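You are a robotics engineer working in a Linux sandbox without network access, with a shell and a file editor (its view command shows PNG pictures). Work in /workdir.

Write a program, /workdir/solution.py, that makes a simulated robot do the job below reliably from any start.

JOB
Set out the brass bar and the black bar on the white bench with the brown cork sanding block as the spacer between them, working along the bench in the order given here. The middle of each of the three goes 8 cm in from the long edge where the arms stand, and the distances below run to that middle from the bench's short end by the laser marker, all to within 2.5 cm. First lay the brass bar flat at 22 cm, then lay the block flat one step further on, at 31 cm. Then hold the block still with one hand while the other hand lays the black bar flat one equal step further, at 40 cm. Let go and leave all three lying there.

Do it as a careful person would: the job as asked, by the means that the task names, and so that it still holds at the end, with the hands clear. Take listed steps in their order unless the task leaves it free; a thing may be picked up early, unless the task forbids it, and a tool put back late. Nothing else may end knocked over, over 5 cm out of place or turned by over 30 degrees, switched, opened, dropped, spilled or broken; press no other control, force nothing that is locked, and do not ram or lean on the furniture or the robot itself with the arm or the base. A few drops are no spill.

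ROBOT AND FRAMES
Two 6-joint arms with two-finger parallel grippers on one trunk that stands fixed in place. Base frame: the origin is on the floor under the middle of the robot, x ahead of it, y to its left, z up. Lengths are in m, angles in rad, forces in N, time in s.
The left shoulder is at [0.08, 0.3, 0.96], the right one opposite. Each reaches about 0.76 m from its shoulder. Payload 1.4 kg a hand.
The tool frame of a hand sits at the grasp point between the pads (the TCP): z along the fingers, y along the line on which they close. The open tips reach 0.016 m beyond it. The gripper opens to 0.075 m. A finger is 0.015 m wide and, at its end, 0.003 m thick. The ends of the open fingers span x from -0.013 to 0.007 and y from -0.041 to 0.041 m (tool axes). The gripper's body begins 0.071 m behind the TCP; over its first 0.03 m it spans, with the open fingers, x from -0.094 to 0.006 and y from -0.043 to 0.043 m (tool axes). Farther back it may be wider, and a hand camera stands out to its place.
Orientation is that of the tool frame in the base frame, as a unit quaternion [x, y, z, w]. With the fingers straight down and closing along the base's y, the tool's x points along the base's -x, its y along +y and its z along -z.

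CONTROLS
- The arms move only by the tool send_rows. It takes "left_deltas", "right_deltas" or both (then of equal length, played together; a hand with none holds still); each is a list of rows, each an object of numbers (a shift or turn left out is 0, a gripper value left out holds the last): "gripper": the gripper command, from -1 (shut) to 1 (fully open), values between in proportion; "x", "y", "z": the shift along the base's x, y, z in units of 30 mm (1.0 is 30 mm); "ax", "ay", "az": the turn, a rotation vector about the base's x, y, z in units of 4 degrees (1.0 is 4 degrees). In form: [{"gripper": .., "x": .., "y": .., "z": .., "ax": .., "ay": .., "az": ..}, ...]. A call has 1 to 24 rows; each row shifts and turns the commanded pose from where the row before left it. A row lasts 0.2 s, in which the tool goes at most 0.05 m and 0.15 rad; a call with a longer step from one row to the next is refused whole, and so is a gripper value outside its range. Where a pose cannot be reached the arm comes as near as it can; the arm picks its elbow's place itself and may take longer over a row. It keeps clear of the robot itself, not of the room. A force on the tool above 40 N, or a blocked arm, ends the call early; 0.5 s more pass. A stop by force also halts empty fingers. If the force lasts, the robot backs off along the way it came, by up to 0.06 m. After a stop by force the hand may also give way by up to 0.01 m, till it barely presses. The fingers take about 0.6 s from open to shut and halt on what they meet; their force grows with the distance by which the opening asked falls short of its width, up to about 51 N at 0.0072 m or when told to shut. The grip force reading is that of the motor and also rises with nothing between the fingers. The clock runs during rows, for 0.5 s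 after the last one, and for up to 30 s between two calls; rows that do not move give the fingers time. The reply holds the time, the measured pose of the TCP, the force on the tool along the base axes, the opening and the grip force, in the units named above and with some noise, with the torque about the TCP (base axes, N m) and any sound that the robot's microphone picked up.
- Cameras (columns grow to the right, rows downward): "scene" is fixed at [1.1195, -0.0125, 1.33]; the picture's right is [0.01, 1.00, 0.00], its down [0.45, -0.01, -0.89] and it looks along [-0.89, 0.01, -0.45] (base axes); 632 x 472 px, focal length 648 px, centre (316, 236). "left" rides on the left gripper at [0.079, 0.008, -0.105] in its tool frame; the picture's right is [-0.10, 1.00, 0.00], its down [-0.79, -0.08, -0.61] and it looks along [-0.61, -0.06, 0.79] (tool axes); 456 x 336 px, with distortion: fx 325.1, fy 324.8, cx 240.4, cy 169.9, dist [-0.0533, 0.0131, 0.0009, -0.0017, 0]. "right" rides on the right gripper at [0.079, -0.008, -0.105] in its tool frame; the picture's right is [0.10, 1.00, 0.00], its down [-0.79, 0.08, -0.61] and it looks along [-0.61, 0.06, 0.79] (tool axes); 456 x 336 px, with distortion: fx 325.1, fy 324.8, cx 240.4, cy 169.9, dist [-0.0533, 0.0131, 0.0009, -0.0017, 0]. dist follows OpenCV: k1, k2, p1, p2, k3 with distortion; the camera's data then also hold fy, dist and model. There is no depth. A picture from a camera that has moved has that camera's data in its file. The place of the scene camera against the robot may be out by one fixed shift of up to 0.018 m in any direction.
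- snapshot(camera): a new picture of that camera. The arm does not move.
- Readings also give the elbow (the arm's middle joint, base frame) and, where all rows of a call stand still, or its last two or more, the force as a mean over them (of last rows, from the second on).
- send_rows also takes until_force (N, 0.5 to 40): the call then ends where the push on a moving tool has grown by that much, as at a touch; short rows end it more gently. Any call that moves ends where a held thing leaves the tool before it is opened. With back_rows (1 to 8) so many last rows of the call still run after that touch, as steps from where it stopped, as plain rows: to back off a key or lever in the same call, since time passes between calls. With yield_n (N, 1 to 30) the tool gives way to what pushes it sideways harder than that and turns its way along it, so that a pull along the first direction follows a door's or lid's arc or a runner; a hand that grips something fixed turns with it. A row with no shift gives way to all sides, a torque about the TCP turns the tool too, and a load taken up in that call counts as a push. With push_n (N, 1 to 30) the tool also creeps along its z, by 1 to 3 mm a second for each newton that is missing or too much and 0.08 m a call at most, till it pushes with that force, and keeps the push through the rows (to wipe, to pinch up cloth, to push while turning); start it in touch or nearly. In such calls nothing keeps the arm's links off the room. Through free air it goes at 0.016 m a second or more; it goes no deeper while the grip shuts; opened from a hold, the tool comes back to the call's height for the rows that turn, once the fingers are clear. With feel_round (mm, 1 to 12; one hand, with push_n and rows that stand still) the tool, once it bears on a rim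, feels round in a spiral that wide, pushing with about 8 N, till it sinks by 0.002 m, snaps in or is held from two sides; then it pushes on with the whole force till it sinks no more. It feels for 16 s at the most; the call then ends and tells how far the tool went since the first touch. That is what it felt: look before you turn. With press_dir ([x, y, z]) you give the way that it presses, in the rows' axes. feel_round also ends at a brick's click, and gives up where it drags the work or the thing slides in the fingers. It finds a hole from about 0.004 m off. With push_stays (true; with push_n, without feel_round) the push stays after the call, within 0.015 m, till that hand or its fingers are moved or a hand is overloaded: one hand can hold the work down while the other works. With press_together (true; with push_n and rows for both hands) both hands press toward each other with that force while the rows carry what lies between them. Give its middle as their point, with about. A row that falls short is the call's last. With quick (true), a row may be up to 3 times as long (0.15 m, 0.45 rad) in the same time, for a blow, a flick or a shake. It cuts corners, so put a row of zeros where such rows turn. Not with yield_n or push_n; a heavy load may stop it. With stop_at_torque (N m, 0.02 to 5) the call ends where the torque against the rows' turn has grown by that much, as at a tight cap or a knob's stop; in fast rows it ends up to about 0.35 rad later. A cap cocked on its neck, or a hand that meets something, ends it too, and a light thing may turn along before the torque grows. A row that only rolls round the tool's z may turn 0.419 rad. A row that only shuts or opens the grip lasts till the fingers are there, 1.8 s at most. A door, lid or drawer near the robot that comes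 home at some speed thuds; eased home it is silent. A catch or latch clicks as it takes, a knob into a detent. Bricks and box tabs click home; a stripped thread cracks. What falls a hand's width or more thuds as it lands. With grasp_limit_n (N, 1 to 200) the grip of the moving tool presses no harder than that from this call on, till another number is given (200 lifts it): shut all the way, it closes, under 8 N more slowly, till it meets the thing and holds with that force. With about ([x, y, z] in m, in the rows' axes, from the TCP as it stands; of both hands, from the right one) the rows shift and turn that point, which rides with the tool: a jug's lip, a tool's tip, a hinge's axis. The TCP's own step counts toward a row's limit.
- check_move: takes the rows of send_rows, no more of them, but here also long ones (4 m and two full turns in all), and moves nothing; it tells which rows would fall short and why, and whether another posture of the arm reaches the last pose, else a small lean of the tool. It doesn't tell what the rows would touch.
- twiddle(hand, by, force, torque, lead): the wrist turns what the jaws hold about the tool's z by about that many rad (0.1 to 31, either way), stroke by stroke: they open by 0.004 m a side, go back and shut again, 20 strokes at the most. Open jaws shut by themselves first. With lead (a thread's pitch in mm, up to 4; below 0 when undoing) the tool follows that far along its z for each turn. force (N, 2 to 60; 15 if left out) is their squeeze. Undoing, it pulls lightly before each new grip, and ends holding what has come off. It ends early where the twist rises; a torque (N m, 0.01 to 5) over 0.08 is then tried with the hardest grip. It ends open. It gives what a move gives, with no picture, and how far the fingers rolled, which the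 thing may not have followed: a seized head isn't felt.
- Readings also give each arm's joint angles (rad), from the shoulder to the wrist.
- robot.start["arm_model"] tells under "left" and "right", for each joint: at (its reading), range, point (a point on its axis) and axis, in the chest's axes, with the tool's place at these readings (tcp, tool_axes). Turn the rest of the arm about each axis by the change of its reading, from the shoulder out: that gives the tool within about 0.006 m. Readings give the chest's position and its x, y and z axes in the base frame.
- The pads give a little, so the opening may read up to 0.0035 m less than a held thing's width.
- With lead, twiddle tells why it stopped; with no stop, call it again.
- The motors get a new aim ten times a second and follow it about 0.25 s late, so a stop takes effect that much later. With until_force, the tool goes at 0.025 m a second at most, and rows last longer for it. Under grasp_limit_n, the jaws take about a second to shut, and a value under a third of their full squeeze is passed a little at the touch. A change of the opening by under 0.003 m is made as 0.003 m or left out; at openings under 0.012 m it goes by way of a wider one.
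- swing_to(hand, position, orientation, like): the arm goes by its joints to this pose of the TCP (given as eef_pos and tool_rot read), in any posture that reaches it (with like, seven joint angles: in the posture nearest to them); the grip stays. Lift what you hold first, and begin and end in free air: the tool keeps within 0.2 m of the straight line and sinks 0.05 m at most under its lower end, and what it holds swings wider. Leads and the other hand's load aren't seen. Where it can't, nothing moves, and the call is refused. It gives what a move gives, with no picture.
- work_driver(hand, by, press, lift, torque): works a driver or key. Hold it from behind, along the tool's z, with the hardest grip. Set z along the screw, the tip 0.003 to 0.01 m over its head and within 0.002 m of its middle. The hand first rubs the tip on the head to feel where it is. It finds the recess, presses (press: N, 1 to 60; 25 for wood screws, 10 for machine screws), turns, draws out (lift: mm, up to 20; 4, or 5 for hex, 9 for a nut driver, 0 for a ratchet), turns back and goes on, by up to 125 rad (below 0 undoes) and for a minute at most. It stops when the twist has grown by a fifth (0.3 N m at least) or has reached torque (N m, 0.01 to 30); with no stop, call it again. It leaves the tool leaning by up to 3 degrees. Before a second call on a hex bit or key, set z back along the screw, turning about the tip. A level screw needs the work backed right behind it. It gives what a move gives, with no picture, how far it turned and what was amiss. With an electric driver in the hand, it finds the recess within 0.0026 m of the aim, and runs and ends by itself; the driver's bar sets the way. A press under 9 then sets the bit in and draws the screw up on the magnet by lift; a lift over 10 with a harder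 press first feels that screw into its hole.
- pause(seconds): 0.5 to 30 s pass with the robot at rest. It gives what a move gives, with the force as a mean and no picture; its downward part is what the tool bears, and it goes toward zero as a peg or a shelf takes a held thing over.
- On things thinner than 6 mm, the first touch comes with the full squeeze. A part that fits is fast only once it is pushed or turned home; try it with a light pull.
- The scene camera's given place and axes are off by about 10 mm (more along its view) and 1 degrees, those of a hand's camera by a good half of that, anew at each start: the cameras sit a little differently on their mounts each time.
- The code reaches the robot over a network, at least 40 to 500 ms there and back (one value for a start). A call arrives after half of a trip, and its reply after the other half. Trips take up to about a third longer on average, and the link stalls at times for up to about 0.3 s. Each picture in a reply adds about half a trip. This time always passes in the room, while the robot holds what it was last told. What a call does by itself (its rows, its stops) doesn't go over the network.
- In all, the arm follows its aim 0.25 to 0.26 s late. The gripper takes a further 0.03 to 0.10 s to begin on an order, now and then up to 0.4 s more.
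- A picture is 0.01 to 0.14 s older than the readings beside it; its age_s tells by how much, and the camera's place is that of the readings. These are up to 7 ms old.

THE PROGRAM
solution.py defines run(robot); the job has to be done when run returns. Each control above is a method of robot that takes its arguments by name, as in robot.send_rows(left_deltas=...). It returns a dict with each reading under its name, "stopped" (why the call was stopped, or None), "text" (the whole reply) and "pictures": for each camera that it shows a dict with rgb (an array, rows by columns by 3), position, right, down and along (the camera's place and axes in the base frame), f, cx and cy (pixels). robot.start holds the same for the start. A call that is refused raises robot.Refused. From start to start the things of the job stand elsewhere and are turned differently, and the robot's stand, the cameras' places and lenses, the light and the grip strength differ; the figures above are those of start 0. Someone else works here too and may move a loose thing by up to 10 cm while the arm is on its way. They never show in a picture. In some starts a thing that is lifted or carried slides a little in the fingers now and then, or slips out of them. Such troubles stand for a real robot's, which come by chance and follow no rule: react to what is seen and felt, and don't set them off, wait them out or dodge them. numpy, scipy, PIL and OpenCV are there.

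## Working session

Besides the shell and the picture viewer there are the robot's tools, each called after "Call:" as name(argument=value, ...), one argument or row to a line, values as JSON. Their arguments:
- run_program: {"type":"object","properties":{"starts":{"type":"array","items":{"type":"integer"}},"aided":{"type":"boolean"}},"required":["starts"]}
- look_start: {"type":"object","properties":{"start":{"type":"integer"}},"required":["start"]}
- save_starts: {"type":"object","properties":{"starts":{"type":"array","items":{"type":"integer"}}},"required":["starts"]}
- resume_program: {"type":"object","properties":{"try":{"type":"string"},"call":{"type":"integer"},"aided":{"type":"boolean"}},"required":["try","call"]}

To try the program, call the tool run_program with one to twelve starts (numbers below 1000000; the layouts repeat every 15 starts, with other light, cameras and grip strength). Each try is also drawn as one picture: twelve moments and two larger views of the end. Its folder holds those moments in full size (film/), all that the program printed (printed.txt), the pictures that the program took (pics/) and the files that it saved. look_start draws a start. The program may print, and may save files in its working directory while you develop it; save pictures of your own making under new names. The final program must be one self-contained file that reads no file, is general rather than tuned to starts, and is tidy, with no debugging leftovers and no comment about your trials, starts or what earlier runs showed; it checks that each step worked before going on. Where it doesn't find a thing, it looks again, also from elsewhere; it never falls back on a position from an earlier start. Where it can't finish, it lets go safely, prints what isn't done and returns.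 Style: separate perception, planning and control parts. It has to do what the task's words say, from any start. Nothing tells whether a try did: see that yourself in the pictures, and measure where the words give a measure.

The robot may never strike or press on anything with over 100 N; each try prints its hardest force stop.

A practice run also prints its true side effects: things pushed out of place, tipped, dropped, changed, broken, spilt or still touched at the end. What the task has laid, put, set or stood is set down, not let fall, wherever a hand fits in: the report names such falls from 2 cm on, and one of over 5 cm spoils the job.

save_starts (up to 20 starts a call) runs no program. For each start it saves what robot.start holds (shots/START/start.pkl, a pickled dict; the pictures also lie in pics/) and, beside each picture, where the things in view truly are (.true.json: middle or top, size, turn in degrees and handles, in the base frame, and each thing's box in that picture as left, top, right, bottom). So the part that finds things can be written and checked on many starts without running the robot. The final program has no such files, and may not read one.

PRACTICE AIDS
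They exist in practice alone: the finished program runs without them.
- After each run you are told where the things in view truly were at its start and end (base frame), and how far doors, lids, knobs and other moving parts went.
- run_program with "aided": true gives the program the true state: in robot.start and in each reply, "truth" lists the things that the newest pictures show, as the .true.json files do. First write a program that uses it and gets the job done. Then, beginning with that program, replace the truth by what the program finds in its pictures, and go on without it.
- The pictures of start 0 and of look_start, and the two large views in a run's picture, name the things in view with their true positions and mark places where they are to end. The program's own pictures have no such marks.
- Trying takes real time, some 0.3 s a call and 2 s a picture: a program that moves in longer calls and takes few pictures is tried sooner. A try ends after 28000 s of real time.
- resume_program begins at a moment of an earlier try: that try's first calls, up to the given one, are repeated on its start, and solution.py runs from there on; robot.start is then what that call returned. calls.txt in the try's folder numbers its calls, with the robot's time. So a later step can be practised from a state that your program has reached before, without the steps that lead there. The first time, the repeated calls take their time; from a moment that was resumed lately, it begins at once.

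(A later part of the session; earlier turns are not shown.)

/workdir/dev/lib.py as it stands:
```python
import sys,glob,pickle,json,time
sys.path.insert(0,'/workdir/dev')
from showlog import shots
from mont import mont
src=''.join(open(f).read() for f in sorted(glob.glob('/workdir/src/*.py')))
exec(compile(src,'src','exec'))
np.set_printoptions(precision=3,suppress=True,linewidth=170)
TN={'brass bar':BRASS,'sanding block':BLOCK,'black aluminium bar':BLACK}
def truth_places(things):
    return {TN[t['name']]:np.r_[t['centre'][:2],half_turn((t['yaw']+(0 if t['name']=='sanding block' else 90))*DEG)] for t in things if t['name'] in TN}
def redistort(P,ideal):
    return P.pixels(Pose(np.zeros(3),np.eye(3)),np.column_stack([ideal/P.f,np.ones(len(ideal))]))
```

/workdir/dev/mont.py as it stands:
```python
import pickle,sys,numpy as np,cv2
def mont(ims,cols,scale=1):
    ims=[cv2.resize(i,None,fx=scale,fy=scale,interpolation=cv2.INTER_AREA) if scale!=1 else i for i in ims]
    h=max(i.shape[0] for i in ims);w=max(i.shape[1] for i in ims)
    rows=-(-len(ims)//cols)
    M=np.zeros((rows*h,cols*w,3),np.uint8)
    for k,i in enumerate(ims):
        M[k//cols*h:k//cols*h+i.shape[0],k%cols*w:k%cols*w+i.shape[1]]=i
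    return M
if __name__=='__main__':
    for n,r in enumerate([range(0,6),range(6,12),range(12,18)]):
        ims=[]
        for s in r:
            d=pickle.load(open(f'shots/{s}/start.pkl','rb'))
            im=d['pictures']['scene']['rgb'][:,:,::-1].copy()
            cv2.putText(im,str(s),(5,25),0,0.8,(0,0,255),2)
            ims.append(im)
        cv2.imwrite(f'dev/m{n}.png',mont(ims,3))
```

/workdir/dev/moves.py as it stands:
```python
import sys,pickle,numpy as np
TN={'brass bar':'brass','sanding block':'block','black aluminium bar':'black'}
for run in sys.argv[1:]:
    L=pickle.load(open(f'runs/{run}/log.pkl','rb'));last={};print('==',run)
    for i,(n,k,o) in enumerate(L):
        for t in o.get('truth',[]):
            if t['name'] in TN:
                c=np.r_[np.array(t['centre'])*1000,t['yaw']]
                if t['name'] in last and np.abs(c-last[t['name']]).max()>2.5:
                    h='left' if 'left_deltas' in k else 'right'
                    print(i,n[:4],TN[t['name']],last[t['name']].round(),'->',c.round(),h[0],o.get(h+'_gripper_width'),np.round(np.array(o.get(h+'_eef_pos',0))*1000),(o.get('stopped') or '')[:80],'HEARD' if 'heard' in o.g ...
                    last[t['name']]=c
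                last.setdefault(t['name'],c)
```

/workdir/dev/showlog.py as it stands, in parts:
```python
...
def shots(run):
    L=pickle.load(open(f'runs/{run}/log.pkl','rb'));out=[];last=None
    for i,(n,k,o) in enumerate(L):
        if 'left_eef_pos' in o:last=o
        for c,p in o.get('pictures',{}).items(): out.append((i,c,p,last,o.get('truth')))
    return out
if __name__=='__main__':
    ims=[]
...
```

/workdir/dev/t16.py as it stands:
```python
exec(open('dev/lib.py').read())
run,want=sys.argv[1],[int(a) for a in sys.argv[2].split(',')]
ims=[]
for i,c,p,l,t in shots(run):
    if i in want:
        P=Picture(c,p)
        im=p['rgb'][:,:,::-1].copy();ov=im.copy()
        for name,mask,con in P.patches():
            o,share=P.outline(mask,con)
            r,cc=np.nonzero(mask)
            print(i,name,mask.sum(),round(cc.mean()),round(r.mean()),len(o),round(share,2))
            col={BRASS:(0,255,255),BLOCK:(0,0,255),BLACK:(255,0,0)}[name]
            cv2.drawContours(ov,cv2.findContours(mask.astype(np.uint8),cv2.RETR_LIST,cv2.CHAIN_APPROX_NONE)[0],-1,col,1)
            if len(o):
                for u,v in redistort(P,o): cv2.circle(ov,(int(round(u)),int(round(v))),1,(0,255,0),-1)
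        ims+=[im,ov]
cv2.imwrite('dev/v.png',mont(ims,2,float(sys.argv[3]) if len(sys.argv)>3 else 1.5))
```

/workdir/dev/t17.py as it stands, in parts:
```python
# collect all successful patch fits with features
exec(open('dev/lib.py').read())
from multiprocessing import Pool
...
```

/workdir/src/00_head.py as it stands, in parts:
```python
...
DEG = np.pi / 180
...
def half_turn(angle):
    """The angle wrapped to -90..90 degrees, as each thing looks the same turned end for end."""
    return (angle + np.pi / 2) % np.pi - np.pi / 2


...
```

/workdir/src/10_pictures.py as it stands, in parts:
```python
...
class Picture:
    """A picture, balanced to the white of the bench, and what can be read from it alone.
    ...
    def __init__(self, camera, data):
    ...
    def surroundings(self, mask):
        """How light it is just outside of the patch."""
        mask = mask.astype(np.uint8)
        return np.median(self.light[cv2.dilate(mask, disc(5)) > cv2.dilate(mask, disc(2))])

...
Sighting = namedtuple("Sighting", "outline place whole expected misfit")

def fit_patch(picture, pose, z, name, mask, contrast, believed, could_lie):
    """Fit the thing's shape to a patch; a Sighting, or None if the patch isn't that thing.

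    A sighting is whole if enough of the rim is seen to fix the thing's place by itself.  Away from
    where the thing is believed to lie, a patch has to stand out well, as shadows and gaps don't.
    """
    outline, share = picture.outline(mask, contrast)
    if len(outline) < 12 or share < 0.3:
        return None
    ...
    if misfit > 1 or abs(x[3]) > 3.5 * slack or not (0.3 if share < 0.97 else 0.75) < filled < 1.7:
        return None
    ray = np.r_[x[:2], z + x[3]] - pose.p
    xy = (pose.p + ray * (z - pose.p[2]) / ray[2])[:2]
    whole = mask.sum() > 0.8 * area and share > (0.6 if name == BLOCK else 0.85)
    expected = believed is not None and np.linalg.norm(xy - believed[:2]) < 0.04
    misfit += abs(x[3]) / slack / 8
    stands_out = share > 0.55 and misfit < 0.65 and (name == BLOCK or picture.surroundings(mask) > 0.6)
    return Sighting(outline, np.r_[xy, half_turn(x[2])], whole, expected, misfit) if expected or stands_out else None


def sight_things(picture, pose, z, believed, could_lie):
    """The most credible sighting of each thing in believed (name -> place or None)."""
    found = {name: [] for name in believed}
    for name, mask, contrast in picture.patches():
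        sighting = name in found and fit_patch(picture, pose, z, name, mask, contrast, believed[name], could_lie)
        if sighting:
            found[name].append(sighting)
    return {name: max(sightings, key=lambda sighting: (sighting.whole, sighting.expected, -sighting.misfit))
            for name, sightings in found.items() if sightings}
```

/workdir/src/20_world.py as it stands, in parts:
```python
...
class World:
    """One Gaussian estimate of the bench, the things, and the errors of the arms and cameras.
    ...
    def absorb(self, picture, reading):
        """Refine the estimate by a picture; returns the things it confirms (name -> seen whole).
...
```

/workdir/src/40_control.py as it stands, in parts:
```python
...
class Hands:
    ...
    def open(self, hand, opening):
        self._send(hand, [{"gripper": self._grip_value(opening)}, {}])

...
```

```bash
cd /workdir; export OMP_NUM_THREADS=1 OPENBLAS_NUM_THREADS=1; python3 dev/moves.py 017_start214 017_start215; grep -v "send\|cmd" runs/017_start214/trace.txt | sed -n 16,70p | cut -c1-220
```

```text
== 017_start214
24 send brass [536. 267. 878. -90.] -> [ 557.  239.  878. -100.] l 0.075 [530. 264. 925.]  
25 snap brass [ 557.  239.  878. -100.] -> [ 565.  229.  878. -104.] r None 0  
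26 send brass [ 565.  229.  878. -104.] -> [ 576.  213.  878. -107.] l 0.075 [517. 264. 949.]  
== 017_start215
31 send brass [557. 241. 878. -90.] -> [552. 240. 885. -90.] l 0.0116 [553. 238. 902.]  
32 send brass [552. 240. 885. -90.] -> [557. 239. 895. -90.] l 0.0116 [558. 237. 913.]  
33 send brass [557. 239. 895. -90.] -> [493. 141. 878. -66.] l 0.0 [484. 116. 923.] stopped in row 12 (left hand): the held thing left the tool; the commanded pose  
49 send brass [493. 141. 878. -66.] -> [494. 137. 878. -63.] l 0.0 [491. 136. 908.] stopped in row 2 (left hand): the held thing left the tool; the commanded pose i 
66 send brass [494. 137. 878. -63.] -> [493. 140. 878. -64.] l 0.0116 [492. 136. 896.]  
67 send brass [493. 140. 878. -64.] -> [489. 141. 894. -64.] l 0.0116 [489. 138. 912.]  
68 send brass [489. 141. 894. -64.] -> [491. 140. 898. -64.] l 0.0116 [490. 137. 916.]  
69 send brass [491. 140. 898. -64.] -> [481. 117. 905. -90.] l 0.0116 [480. 116. 923.]  
70 send brass [481. 117. 905. -90.] -> [478. 119. 892. -91.] l 0.0116 [477. 117. 910.]  
71 send brass [478. 119. 892. -91.] -> [481. 119. 880. -90.] l 0.0116 [478. 116. 898.]  
73 send brass [481. 119. 880. -90.] -> [486. 117. 879. -90.] l 0.0116 [484. 115. 896.]  
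74 send brass [486. 117. 879. -90.] -> [482. 119. 878. -90.] l 0.0116 [480. 116. 896.]  
92 send block [631. 126. 890.   0.] -> [627. 128. 898.   0.] l 0.0612 [630. 126. 907.]  
93 send block [627. 128. 898.   0.] -> [630. 126. 906.   0.] l 0.0612 [634. 125. 915.]  
94 send block [630. 126. 906.   0.] -> [598.  65. 908.   0.] l 0.0612 [600.  61. 917.]  
95 send block [598.  65. 908.   0.] -> [483.  30. 917.   0.] l 0.0612 [485.  26. 926.]  
96 send block [483.  30. 917.   0.] -> [481.  31. 912.   1.] l 0.0612 [484.  28. 921.]  
97 send block [481.  31. 912.   1.] -> [480.  32. 905.   1.] l 0.0612 [482.  27. 914.]  
98 send block [480.  32. 905.   1.] -> [481.  30. 892.   0.] l 0.0612 [482.  25. 901.]  
119 send black [ 557. -145.  878.  -90.] -> [ 554. -145.  881.  -90.] r 0.0116 [ 539. -146.  892.]  
120 send black [ 554. -145.  881.  -90.] -> [ 559. -143.  901.  -90.] r 0.0116 [ 544. -145.  911.]  
121 send black [ 559. -143.  901.  -90.] -> [ 483. -140.  906.  -90.] r 0.0116 [ 468. -140.  915.]  
122 send black [ 483. -140.  906.  -90.] -> [ 478. -141.  900.  -90.] r 0.0116 [ 462. -141.  910.]  
133 send black [ 478. -141.  900.  -90.] -> [479. -64. 901. -90.] r 0.0116 [463. -66. 910.]  
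134 send black [479. -64. 901. -90.] -> [477. -61. 894. -90.] r 0.0116 [461. -63. 904.]  
135 send black [477. -61. 894. -90.] -> [479. -58. 890. -90.] r 0.0116 [464. -63. 900.]  
136 send black [479. -58. 890. -90.] -> [480. -57. 880. -89.] r 0.0116 [464. -60. 889.]  
137 send black [480. -57. 880. -89.] -> [483. -54. 880. -89.] r 0.0116 [468. -58. 888.]  
      seen [351.  389.7   0.2 872.5] [7, 3] black1 [527. -67.   0.] e[ 4. -4.  0.] | cork 1 [578. 167.   0.] e[ 5. -0.  0.] | brass1 [540. 267.   0.] e[ 4. -0.  0.] hints []
22 find/look_at/look_from/look/look {'camera': 'left'}
      seen [350.7 390.2   0.2 872.7] [7, 4] brass1 [540. 268.   0.] e[4. 1. 0.] | cork 1 [577. 168.   0.] e[4. 1. 0.] hints []
23 lay/transfer/pick_up/look/look {'camera': 'scene'}
      seen [350.8 390.2   0.2 872.9] [8, 5] black1 [527. -66.   1.] e[ 4. -3.  1.] | cork 1 [577. 168.   0.] e[4. 1. 0.] | brass1 [540. 268.   0.] e[4. 1. 0.] hints []
25 transfer/pick_up/take/look/look {'camera': 'left'}
      seen [350.4 390.1   0.3 872.7] [8, 6] brass1 [566. 234. -12.] e[1. 5. 2.] | cork 0 [577. 168.   1.] e[4. 1. 1.] hints []
>>> the brass bar is no longer under the hand
28 run/work/check_row/look/look {'camera': 'scene'}
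      seen [350.3 390.    0.3 872.9] [9, 7] black1 [527. -65.   1.] e[ 4. -2.  1.] | cork 1 [577. 168.   1.] e[4. 2. 2.] hints ['brass bar']
30 find/look_at/look_from/look/look {'camera': 'left'}
      seen [350.3 390.4   0.2 872.6] [9, 7] cork 1 [577. 168.   0.] e[4. 2. 1.] hints ['brass bar']
>>> looking for the brass bar
32 transfer/pick_up/find/look/look {'camera': 'scene'}
      seen [350.3 390.3   0.3 872.7] [10, 8] black1 [526. -65.   1.] e[ 3. -2.  1.] | cork 1 [577. 168.   0.] e[4. 2. 1.] hints ['brass bar']
34 find/look_at/look_from/look/look {'camera': 'left'}
      seen [350.2 390.3   0.3 872.5] [10, 8] cork 1 [577. 168.   0.] e[4. 2. 1.] hints ['brass bar']
36 pick_up/find/look_from/look/look {'camera': 'left'}
      seen [350.  390.3   0.3 872.4] [11, 9] cork 1 [576. 169.   0.] e[3. 3. 1.] hints ['brass bar']
38 find/look_at/look_from/look/look {'camera': 'left'}
      seen [350.  390.1   0.3 872.4] [11, 9] cork 1 [577. 168.   0.] e[4. 2. 1.] hints ['brass bar']
40 pick_up/find/look_from/look/look {'camera': 'left'}
      seen [349.9 390.    0.3 872.6] [12, 9] cork 1 [576. 168.   0.] e[3. 2. 1.] hints ['brass bar']
42 find/look_at/look_from/look/look {'camera': 'left'}
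      seen [350.1 389.8   0.4 872.5] [12, 9] black0 [527. -64.   1.] e[ 4. -1.  1.] | cork 1 [577. 168.  -0.] e[4. 2. 1.] hints ['brass bar']
44 pick_up/find/look_from/look/look {'camera': 'left'}
      seen [350.  389.9   0.4 872.5] [13, 10]  hints ['brass bar']
46 find/look_at/look_from/look/look {'camera': 'left'}
      seen [350.2 389.9   0.4 872.3] [13, 10] cork 1 [577. 168.  -0.] e[4. 2. 1.] hints ['brass bar']
48 pick_up/find/look_from/look/look {'camera': 'left'}
      seen [350.2 389.7   0.4 872.4] [14, 10]  hints []
51 pick_up/find/look_from/look/look {'camera': 'right'}
      seen [350.1 389.9   0.4 872.2] [15, 10] black1 [527. -63.   0.] e[ 4. -0.  0.] | cork 0 [577. 168.  -0.] e[4. 2. 1.] hints []
53 pick_up/find/look_from/look/look {'camera': 'right'}
      seen [350.  389.7   0.4 871.8] [16, 10] black1 [527. -64.   0.] e[ 4. -1.  0.] hints []
55 pick_up/find/look_from/look/look {'camera': 'right'}
      seen [350.1 389.9   0.3 872.1] [17, 10]  hints []
57 pick_up/find/look_from/look/look {'camera': 'right'}
      seen [350.2 390.    0.3 872.2] [18, 10]  hints []
60 pick_up/find/look_from/look/look {'camera': 'left'}
      seen [350.2 389.9   0.3 872.2] [18, 11] cork 0 [576. 168.  -0.] e[3. 2. 1.] hints ['brass bar']
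62 find/look_at/look_from/look/look {'camera': 'left'}
      seen [350.2 390.    0.3 872.1] [18, 11] cork 1 [576. 168.  -0.] e[3. 2. 1.] hints ['brass bar']
64 pick_up/find/look_from/look/look {'camera': 'left'}
      seen [350.2 389.8   0.3 872.3] [18, 11] black0 [527. -64.   0.] e[ 4. -1.  0.] | cork 1 [576. 168.  -0.] e[3. 2. 1.] hints []
66 pick_up/find/look_from/look/look {'camera': 'left'}
      seen [350.  389.9   0.3 872.3] [18, 12] cork 1 [576. 168.  -0.] e[3. 2. 1.] hints ['brass bar']
68 find/look_at/look_from/look/look {'camera': 'left'}
      seen [349.8 390.    0.3 872.2] [18, 12] black0 [527. -64.   0.] e[ 4. -1.  0.] | cork 1 [576. 168.  -0.] e[3. 2. 1.] hints ['brass bar']
70 pick_up/find/look_from/look/look {'camera': 'left'}
      seen [349.7 389.9   0.4 872.6] [18, 12] black1 [527. -63.   0.] e[ 4. -0.  0.] | cork 1 [576. 168.  -0.] e[3. 2. 1.] hints []
73 pick_up/find/look_from/look/look {'camera': 'right'}
      seen [349.7 390.    0.4 872.6] [18, 12] black1 [527. -63.   0.] e[ 4. -0.  0.] | cork 0 [576. 168.  -0.] e[3. 2. 1.] hints []
75 pick_up/find/look_from/look/look {'camera': 'right'}
      seen [349.6 389.8   0.3 872.3] [18, 12] black1 [527. -64.   0.] e[ 4. -1.  0.] hints []
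```

```bash
cd /workdir; export OMP_NUM_THREADS=1 OPENBLAS_NUM_THREADS=1; python3 dev/t16.py 017_start214 28,30,34,38 1.3
```

```text
28 brass bar 401 9 266 30 0.3
28 brass bar 956 248 421 54 0.67
28 cork block 7583 217 388 62 0.82
28 black bar 712 620 14 44 0.43
28 black bar 850 19 265 40 0.55
28 black bar 433 153 289 111 1.0
28 black bar 283 260 402 32 0.23
28 black bar 8280 173 65 56 0.74
28 black bar 672 620 13 43 0.43
28 black bar 78 7 253 12 0.29
28 black bar 144 10 273 15 0.29
28 black bar 361 153 289 107 1.0
28 black bar 96 252 405 25 0.25
28 black bar 51 203 434 17 0.44
30 brass bar 1240 221 103 65 0.75
30 cork block 12669 156 128 45 0.62
30 cork block 424 215 90 0 0.0
30 brass bar 55 3 249 17 0.63
30 black bar 766 189 91 26 0.32
30 black bar 46 235 148 23 0.43
30 black bar 81 4 246 23 0.49
30 black bar 287 194 101 9 0.12
30 black bar 54 271 233 55 0.85
34 brass bar 2111 244 69 50 0.69
34 cork block 18793 156 78 46 0.63
34 black bar 1012 220 58 29 0.33
34 black bar 50 232 122 16 0.39
34 black bar 223 17 232 35 0.39
34 black bar 63 219 316 41 0.93
34 black bar 89 222 326 37 0.92
34 black bar 255 225 85 0 0.0
34 black bar 46 214 226 55 0.87
34 black bar 166 17 232 34 0.43
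34 black bar 49 221 326 32 0.94
38 brass bar 2040 247 69 73 0.71
38 cork block 16720 168 93 54 0.72
38 black bar 1161 218 58 23 0.3
38 black bar 43 249 120 17 0.41
38 black bar 57 276 301 32 0.73
38 black bar 329 223 74 1 0.01
38 black bar 45 260 219 40 0.87
38 black bar 62 210 287 41 1.0
```

View /workdir/dev/v.png

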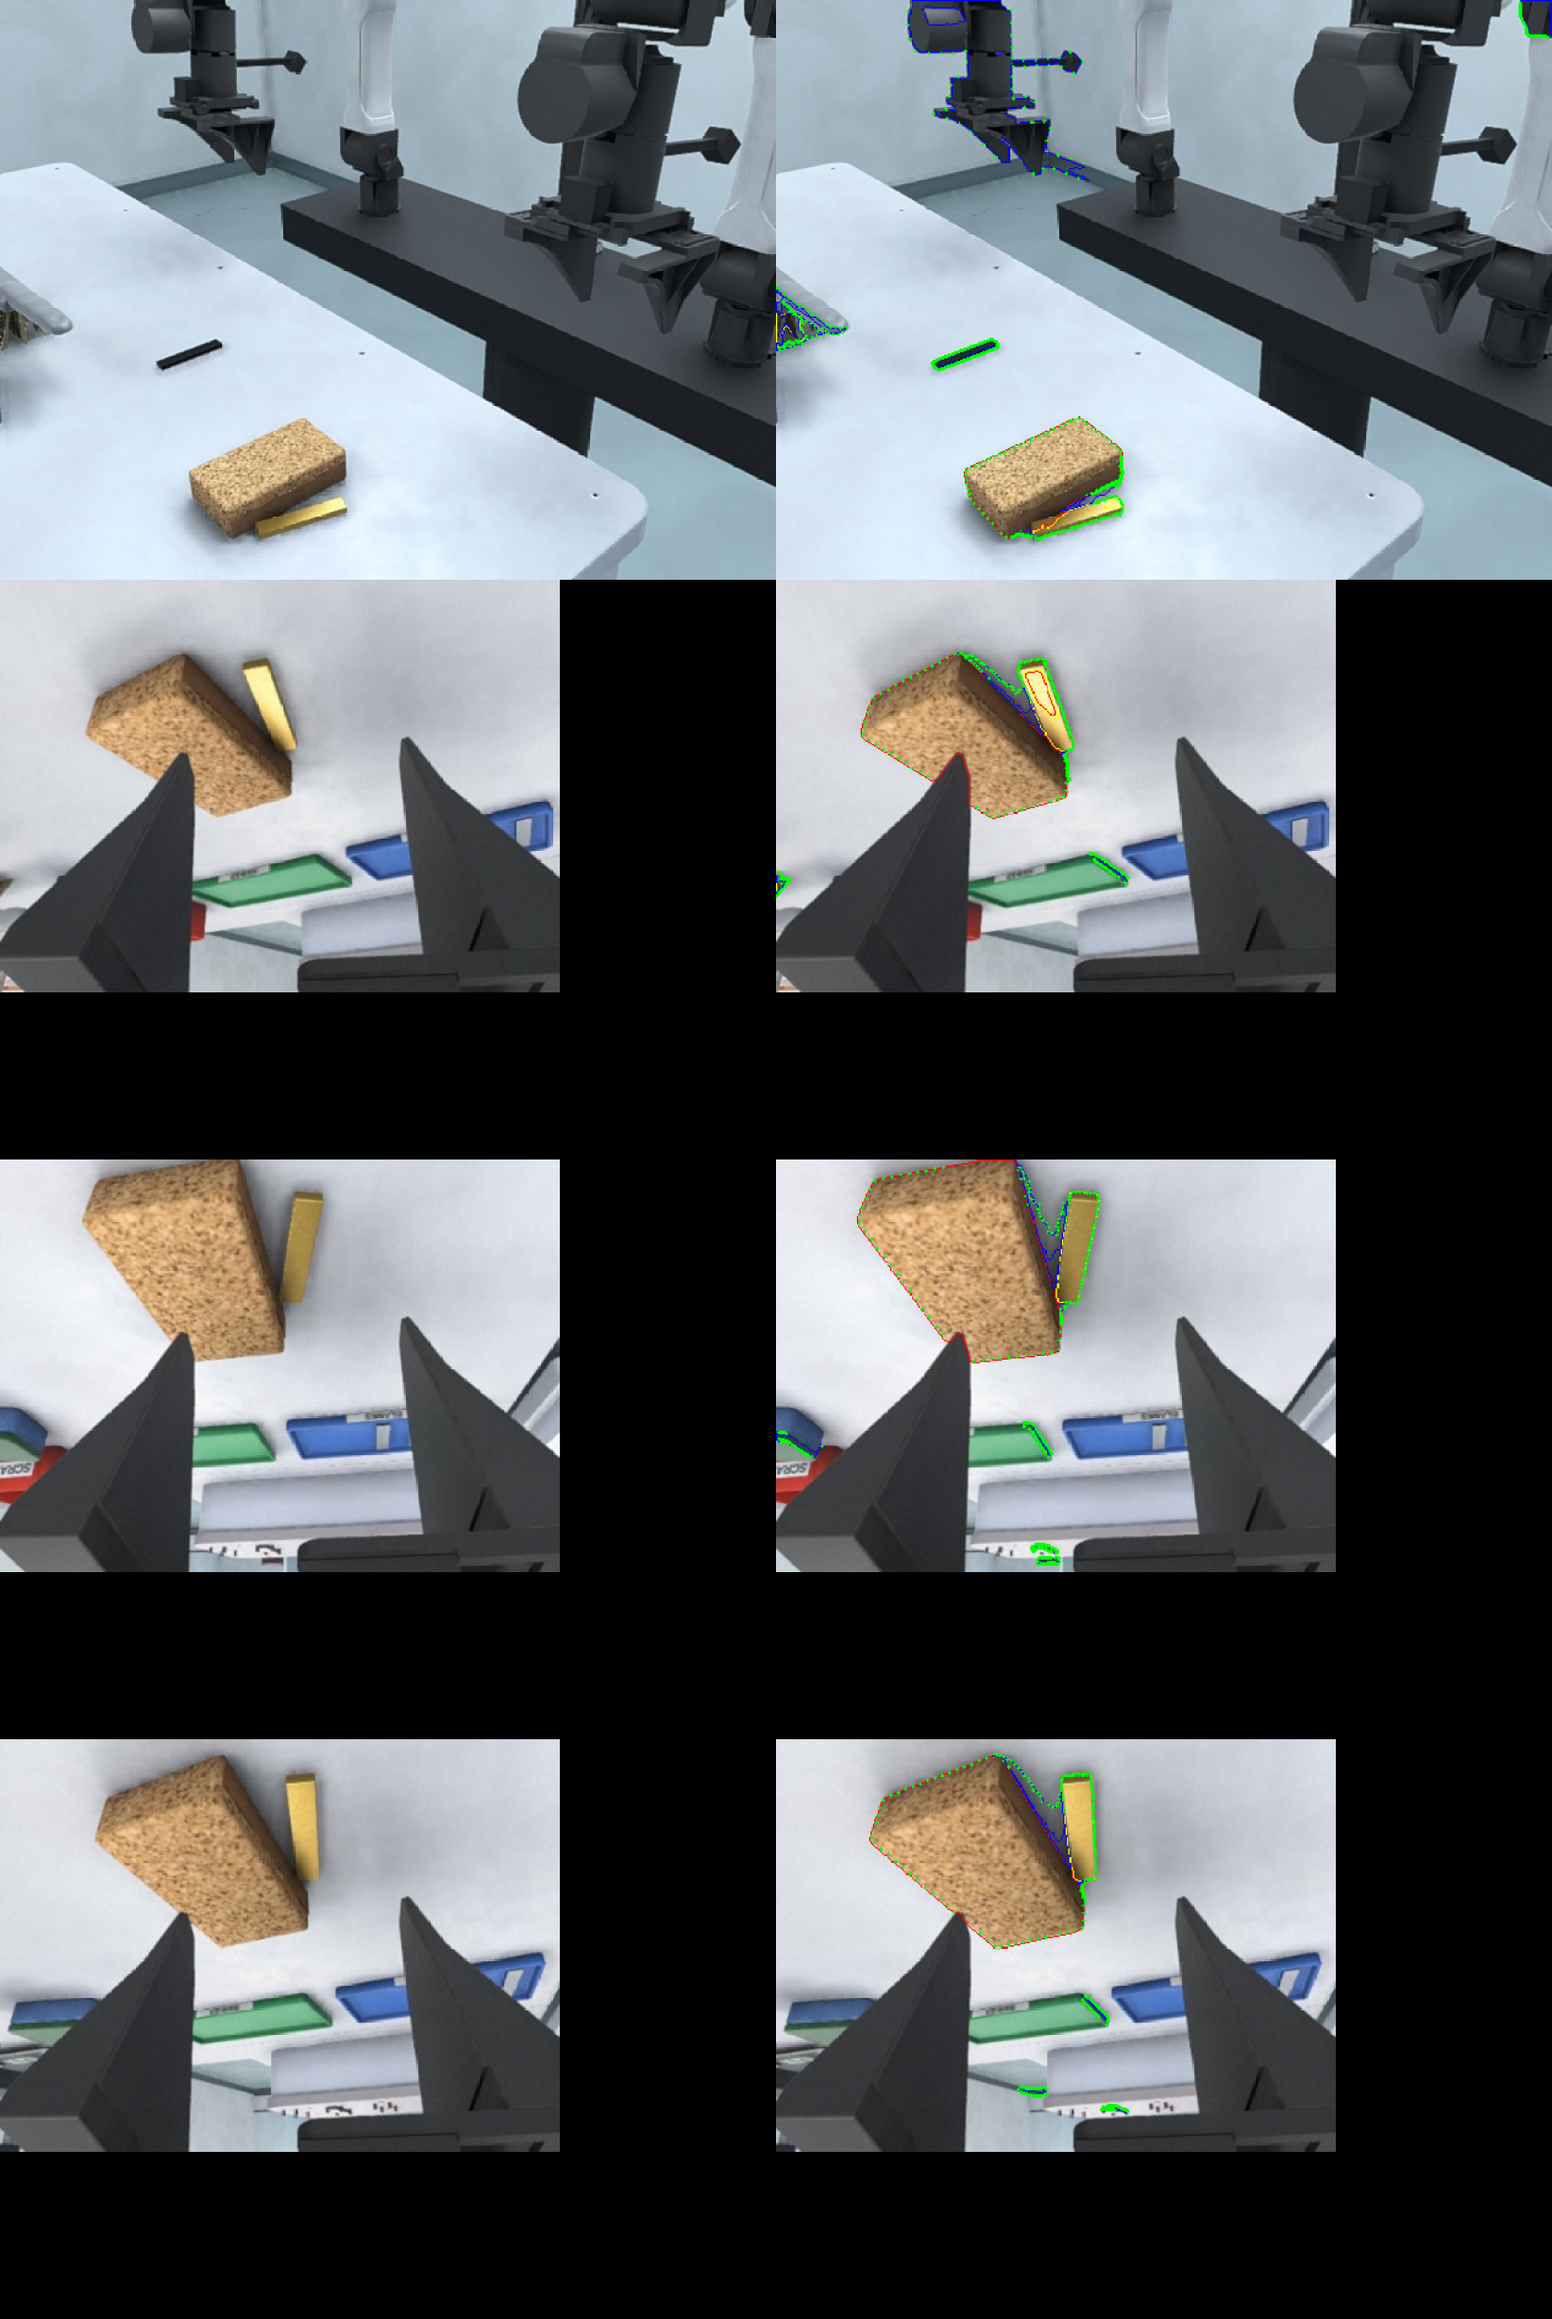

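```bash
cd /workdir; python3 - <<'E'
import cv2,sys,numpy as np
sys.path.insert(0,'dev')
from mont import mont
ims=[cv2.imread(f'runs/016_start214/pics/{n}.png') for n in ('028_left','031_left','048_scene','050_left','053_left','060_scene')]
cv2.imwrite('dev/v.png',mont(ims,3,1.0))
E
ls runs/016_start214/film
```

```text
00_0s.png
01_30s.png
02_49s.png
03_78s.png
04_112s.png
05_141s.png
06_196s.png
07_236s.png
08_328s.png
09_423s.png
10_469s.png
11_523s.png
```

View /workdir/dev/v.png

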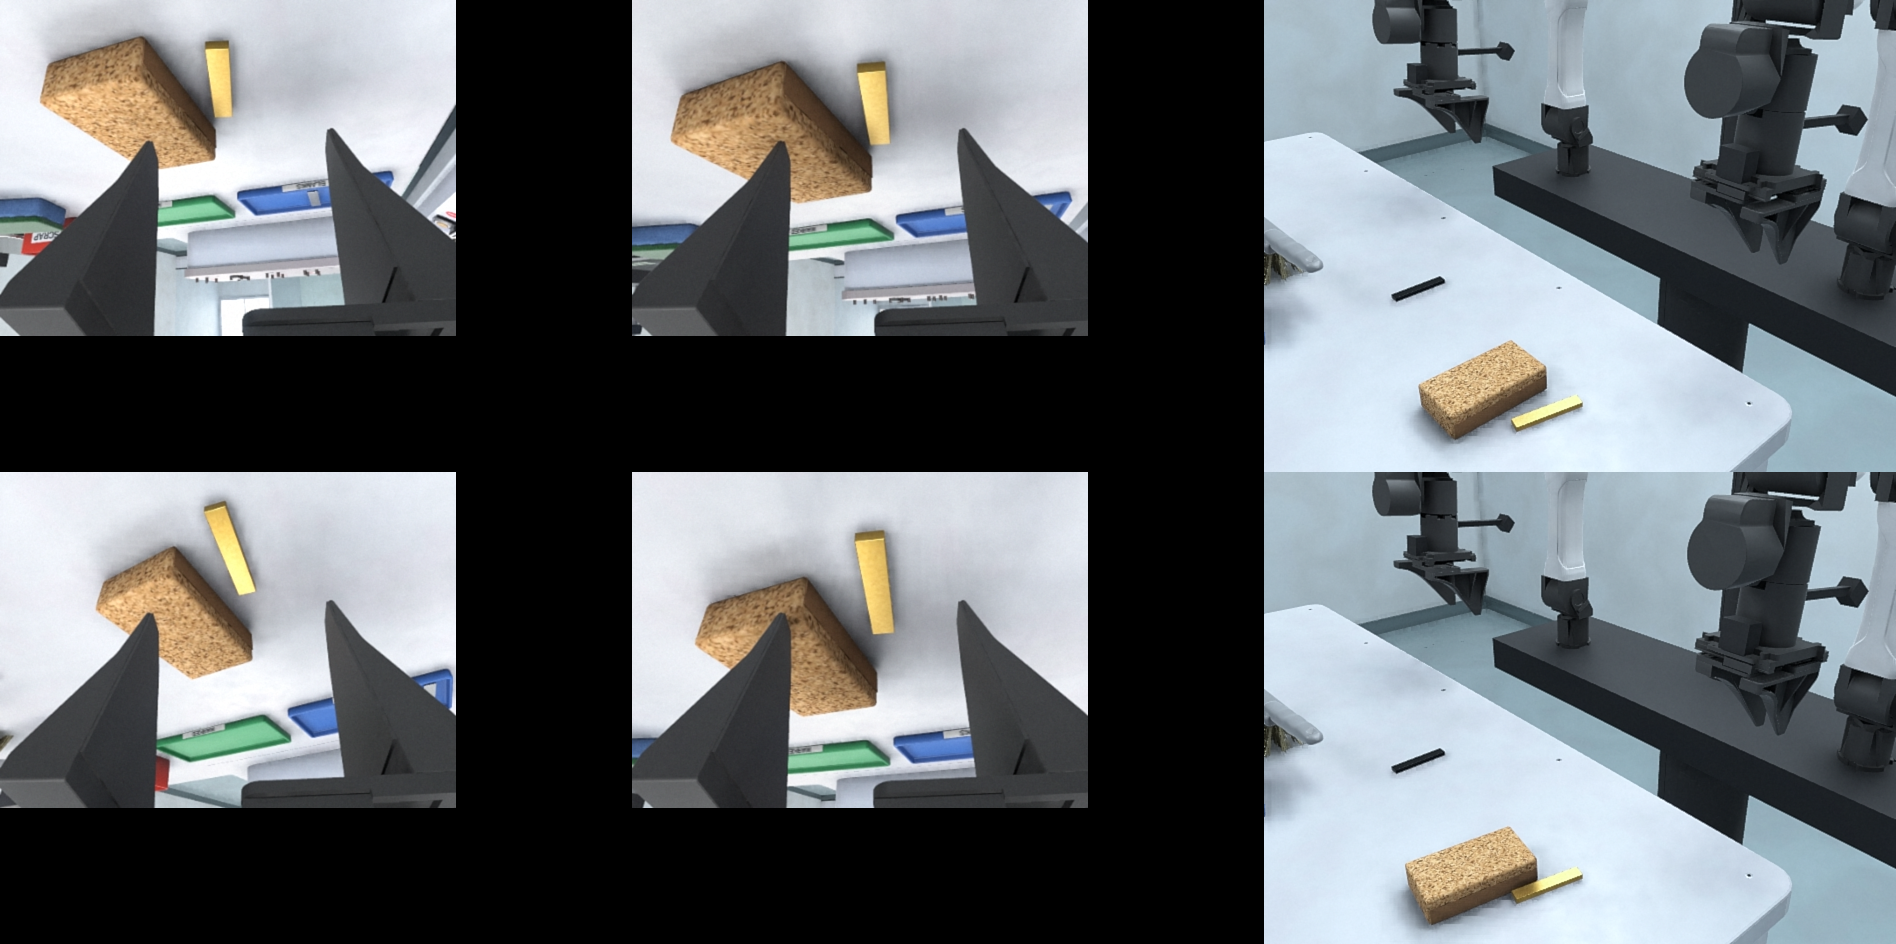

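```bash
cd /workdir; export OMP_NUM_THREADS=1 OPENBLAS_NUM_THREADS=1; nproc; cat dev/showlog.py | head -30; cat > dev/t21.py <<'E'
exec(open('dev/lib.py').read())
import inspect
from multiprocessing import Pool
s=open('src/10_pictures.py').read()
a=s.index('def fit_patch');b=s.index('def sight_things')
body=s[a:b].replace("    return Sighting(","    ROWS.append((name,share,mask.sum()/area,filled,misfit,picture.surroundings(mask),np.r_[xy,half_turn(x[2])],expected,mask.sum()))\n    return Sighting(")
exec(body)
def one(run):
    global ROWS
    out=[]
    L=pickle.load(open(f'runs/{run}/log.pkl','rb'))
    if 'truth' not in L[0][2]: return []
    W=World.__new__(World);ROWS=[];W.__init__(L[0][2])
    last={}
    for i,c,p,l,t in shots(run):
        last.update(truth_places(t))
        P=Picture(c,p)
        if i==0:continue
        ROWS=[]
        W.absorb(P,l)
        for r in ROWS:
            T=truth_places(t).get(r[0])
            e=np.linalg.norm(r[6][:2]-(T if T is not None else last.get(r[0],np.full(3,9.)))[:2])
            out.append((run,i,c,*r[:6],e,abs(half_turn(r[6][2]-last.get(r[0],np.zeros(3))[2]))/DEG,r[7],r[8]))
    return out
if __name__=='__main__':
    runs=[r.split('/')[1] for r in sorted(glob.glob('runs/01[3-9]*/log.pkl')+glob.glob('runs/02*/log.pkl'))]
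    with Pool(4) as p: R=sum(p.map(one,runs,1),[])
    pickle.dump(R,open('dev/cands.pkl','wb'));print(len(runs),len(R))
E
time python3 dev/t21.py
```

```text
1
import sys;sys.path.insert(0,'dev')
from mont import *
def shots(run):
    L=pickle.load(open(f'runs/{run}/log.pkl','rb'));out=[];last=None
    for i,(n,k,o) in enumerate(L):
        if 'left_eef_pos' in o:last=o
        for c,p in o.get('pictures',{}).items(): out.append((i,c,p,last,o.get('truth')))
    return out
if __name__=='__main__':
    ims=[]
    for i,c,p,l,t in shots(sys.argv[1]):
        if c in sys.argv[2] and i>0:
            im=p['rgb'][:,:,::-1].copy();cv2.putText(im,f'{i}{c}',(5,25),0,0.8,(0,0,255),2);ims.append(im)
    cv2.imwrite('dev/v.png',mont(ims,int(sys.argv[3]) if len(sys.argv)>3 else 4,float(sys.argv[4]) if len(sys.argv)>4 else 1))
29 2476
real	2m15.070s
user	4m3.637s
sys	0m5.576s
```

```bash
cd /workdir; python3 - <<'E'
import pickle,numpy as np
R=pickle.load(open('dev/cands.pkl','rb'))
for name in ('brass bar','cork block','black bar'):
    r=[x for x in R if x[3]==name]
    print('==',name,len(r))
    for lo,hi in ((0.3,0.4),(0.4,0.5),(0.5,0.55),(0.55,0.6),(0.6,0.7),(0.7,0.85),(0.85,1.01)):
        q=[x for x in r if lo<=x[4]<hi and x[5]>0.8]
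        good=[x for x in q if x[9]<0.012 and x[10]<8]
        print(lo,hi,'full-area n',len(q),'good',len(good),'misfit good p50/p90',np.round(np.percentile([x[7] for x in good] or [0],[50,90]),2))
        for x in q:
            if x not in good and hi<0.9 and (x[7]<0.8 or x[11]): print('      bad',x[0],x[1],x[2],'share %.2f area %.2f filled %.2f misfit %.2f surr %.2f err %.3f %.0f exp %d px %d'%x[4:])
E
```

```text
== brass bar 723
0.3 0.4 full-area n 7 good 0 misfit good p50/p90 [0. 0.]
      bad 013_start5 13 left share 0.33 area 1.40 filled 1.40 misfit 0.72 surr 0.48 err 0.694 21 exp 0 px 614
      bad 014_start13 90 scene share 0.38 area 1.21 filled 1.26 misfit 0.41 surr 0.51 err 0.422 86 exp 0 px 1152
      bad 015_start103 127 left share 0.30 area 0.86 filled 1.61 misfit 0.35 surr 0.24 err 0.501 88 exp 0 px 445
      bad 015_start103 141 left share 0.30 area 1.08 filled 1.59 misfit 0.51 surr 0.24 err 0.538 89 exp 0 px 377
      bad 015_start103 181 right share 0.33 area 1.57 filled 1.57 misfit 0.79 surr 0.38 err 0.485 79 exp 0 px 869
      bad 015_start22 13 left share 0.33 area 1.38 filled 1.38 misfit 0.32 surr 0.47 err 0.666 21 exp 0 px 360
0.4 0.5 full-area n 1 good 0 misfit good p50/p90 [0. 0.]
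      bad 014_start13 123 scene share 0.41 area 1.17 filled 1.23 misfit 0.52 surr 0.51 err 0.422 86 exp 0 px 1149
0.5 0.55 full-area n 5 good 5 misfit good p50/p90 [0.11 0.17]
0.55 0.6 full-area n 9 good 8 misfit good p50/p90 [0.17 0.21]
      bad 014_start7 13 left share 0.59 area 0.83 filled 0.89 misfit 0.11 surr 0.95 err 0.020 1 exp 1 px 654
0.6 0.7 full-area n 40 good 38 misfit good p50/p90 [0.15 0.26]
      bad 013_start0 7 left share 0.68 area 1.07 filled 1.07 misfit 0.30 surr 0.90 err 0.019 2 exp 1 px 641
      bad 015_start105 13 left share 0.67 area 0.94 filled 0.94 misfit 0.21 surr 0.84 err 0.019 0 exp 1 px 899
0.7 0.85 full-area n 57 good 56 misfit good p50/p90 [0.19 0.42]
      bad 014_start8 13 left share 0.80 area 0.99 filled 0.99 misfit 0.21 surr 0.86 err 0.013 0 exp 1 px 928
0.85 1.01 full-area n 491 good 423 misfit good p50/p90 [0.19 0.33]
== cork block 768
0.3 0.4 full-area n 0 good 0 misfit good p50/p90 [0. 0.]
0.4 0.5 full-area n 6 good 4 misfit good p50/p90 [0.08 0.08]
      bad 014_start9 22 left share 0.47 area 0.81 filled 0.87 misfit 0.13 surr 0.58 err 0.015 0 exp 1 px 18549
      bad 017_start215 18 right share 0.49 area 0.97 filled 0.97 misfit 0.07 surr 0.72 err 0.015 1 exp 1 px 3235
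0.5 0.55 full-area n 11 good 11 misfit good p50/p90 [0.12 0.19]
0.55 0.6 full-area n 24 good 20 misfit good p50/p90 [0.13 0.19]
      bad 013_start14 11 left share 0.57 area 0.85 filled 0.85 misfit 0.16 surr 0.66 err 0.013 1 exp 1 px 3185
      bad 014_start7 40 left share 0.57 area 0.92 filled 0.92 misfit 0.16 surr 0.67 err 0.013 0 exp 1 px 9132
      bad 014_start7 43 left share 0.57 area 0.83 filled 0.83 misfit 0.14 surr 0.64 err 0.013 0 exp 1 px 12868
      bad 014_start7 61 left share 0.56 area 0.94 filled 0.94 misfit 0.15 surr 0.59 err 0.014 1 exp 1 px 9483
0.6 0.7 full-area n 93 good 82 misfit good p50/p90 [0.13 0.22]
      bad 013_start12 5 left share 0.70 area 0.85 filled 0.85 misfit 0.11 surr 0.77 err 0.014 4 exp 1 px 2471
      bad 013_start14 106 right share 0.68 area 0.83 filled 0.91 misfit 0.07 surr 0.58 err 0.012 1 exp 1 px 16768
      bad 014_start10 18 right share 0.64 area 1.03 filled 1.03 misfit 0.09 surr 0.76 err 0.016 0 exp 1 px 3267
      bad 014_start9 8 left share 0.69 area 0.97 filled 0.97 misfit 0.13 surr 0.79 err 0.014 1 exp 1 px 4085
      bad 014_start9 19 left share 0.60 area 0.93 filled 0.93 misfit 0.15 surr 0.67 err 0.013 0 exp 1 px 13096
      bad 014_start9 66 scene share 0.61 area 1.08 filled 1.08 misfit 0.09 surr 0.60 err 0.016 0 exp 1 px 2750
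      bad 014_start9 69 scene share 0.62 area 1.08 filled 1.08 misfit 0.11 surr 0.60 err 0.015 0 exp 1 px 2751
      bad 014_start9 107 scene share 0.63 area 1.07 filled 1.07 misfit 0.13 surr 0.60 err 0.015 0 exp 1 px 2745
      bad 015_start100 18 right share 0.62 area 1.00 filled 1.00 misfit 0.12 surr 0.75 err 0.021 1 exp 1 px 3132
      bad 015_start104 22 left share 0.63 area 0.90 filled 0.90 misfit 0.17 surr 0.69 err 0.014 0 exp 1 px 8601
      bad 017_start215 11 left share 0.67 area 0.98 filled 0.98 misfit 0.10 surr 0.73 err 0.013 1 exp 1 px 4144
0.7 0.85 full-area n 145 good 123 misfit good p50/p90 [0.12 0.18]
      bad 013_start14 67 left share 0.76 area 0.95 filled 0.97 misfit 0.11 surr 0.76 err 0.018 0 exp 0 px 12219
      bad 013_start14 69 scene share 0.75 area 1.06 filled 1.06 misfit 0.14 surr 0.63 err 0.014 0 exp 1 px 3337
      bad 013_start14 72 scene share 0.75 area 1.07 filled 1.07 misfit 0.13 surr 0.65 err 0.012 0 exp 1 px 3344
      bad 013_start14 85 left share 0.76 area 0.92 filled 0.96 misfit 0.11 surr 0.75 err 0.014 0 exp 1 px 12813
      bad 013_start5 18 right share 0.84 area 0.98 filled 0.98 misfit 0.16 surr 0.83 err 0.014 0 exp 1 px 3308
      bad 014_start4 18 right share 0.78 area 0.91 filled 0.91 misfit 0.13 surr 0.80 err 0.018 0 exp 1 px 3050
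      bad 014_start7 11 left share 0.77 area 0.99 filled 0.99 misfit 0.14 surr 0.89 err 0.013 1 exp 1 px 4721
      bad 014_start7 108 scene share 0.73 area 1.06 filled 1.06 misfit 0.14 surr 0.63 err 0.014 1 exp 1 px 3582
      bad 014_start7 112 scene share 0.73 area 1.06 filled 1.06 misfit 0.12 surr 0.63 err 0.014 1 exp 1 px 3581
      bad 014_start7 121 left share 0.72 area 0.99 filled 0.99 misfit 0.13 surr 0.67 err 0.014 1 exp 1 px 12682
      bad 014_start7 129 left share 0.77 area 0.96 filled 0.97 misfit 0.11 surr 0.68 err 0.014 0 exp 1 px 13295
      bad 014_start7 175 right share 0.76 area 0.86 filled 0.93 misfit 0.09 surr 0.62 err 0.012 1 exp 1 px 15483
      bad 014_start9 44 left share 0.85 area 1.00 filled 1.00 misfit 0.13 surr 0.76 err 0.016 0 exp 1 px 12286
      bad 014_start9 64 left share 0.75 area 0.91 filled 0.96 misfit 0.09 surr 0.71 err 0.016 0 exp 0 px 12980
      bad 015_start102 18 right share 0.83 area 0.97 filled 0.97 misfit 0.11 surr 0.83 err 0.019 0 exp 1 px 2890
      bad 015_start104 74 scene share 0.79 area 1.03 filled 1.03 misfit 0.12 surr 0.64 err 0.014 0 exp 1 px 3579
      bad 015_start104 77 scene share 0.79 area 1.03 filled 1.03 misfit 0.11 surr 0.65 err 0.012 1 exp 1 px 3581
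      bad 015_start104 118 scene share 0.80 area 1.03 filled 1.03 misfit 0.11 surr 0.63 err 0.012 1 exp 1 px 3574
      bad 015_start108 18 right share 0.77 area 0.95 filled 0.95 misfit 0.13 surr 0.86 err 0.012 0 exp 1 px 2933
      bad 015_start109 18 right share 0.74 area 0.94 filled 0.94 misfit 0.14 surr 0.77 err 0.013 0 exp 1 px 3195
      bad 015_start22 11 left share 0.74 area 1.04 filled 1.04 misfit 0.08 surr 0.77 err 0.016 1 exp 1 px 4728
      bad 017_start214 18 right share 0.77 area 0.86 filled 0.86 misfit 0.16 surr 0.83 err 0.027 1 exp 1 px 3120
0.85 1.01 full-area n 273 good 239 misfit good p50/p90 [0.13 0.18]
== black bar 985
0.3 0.4 full-area n 1 good 0 misfit good p50/p90 [0. 0.]
0.4 0.5 full-area n 1 good 0 misfit good p50/p90 [0. 0.]
0.5 0.55 full-area n 0 good 0 misfit good p50/p90 [0. 0.]
0.55 0.6 full-area n 1 good 1 misfit good p50/p90 [0.14 0.14]
0.6 0.7 full-area n 3 good 3 misfit good p50/p90 [0.15 0.17]
0.7 0.85 full-area n 5 good 5 misfit good p50/p90 [0.14 0.19]
0.85 1.01 full-area n 693 good 613 misfit good p50/p90 [0.17 0.24]
```

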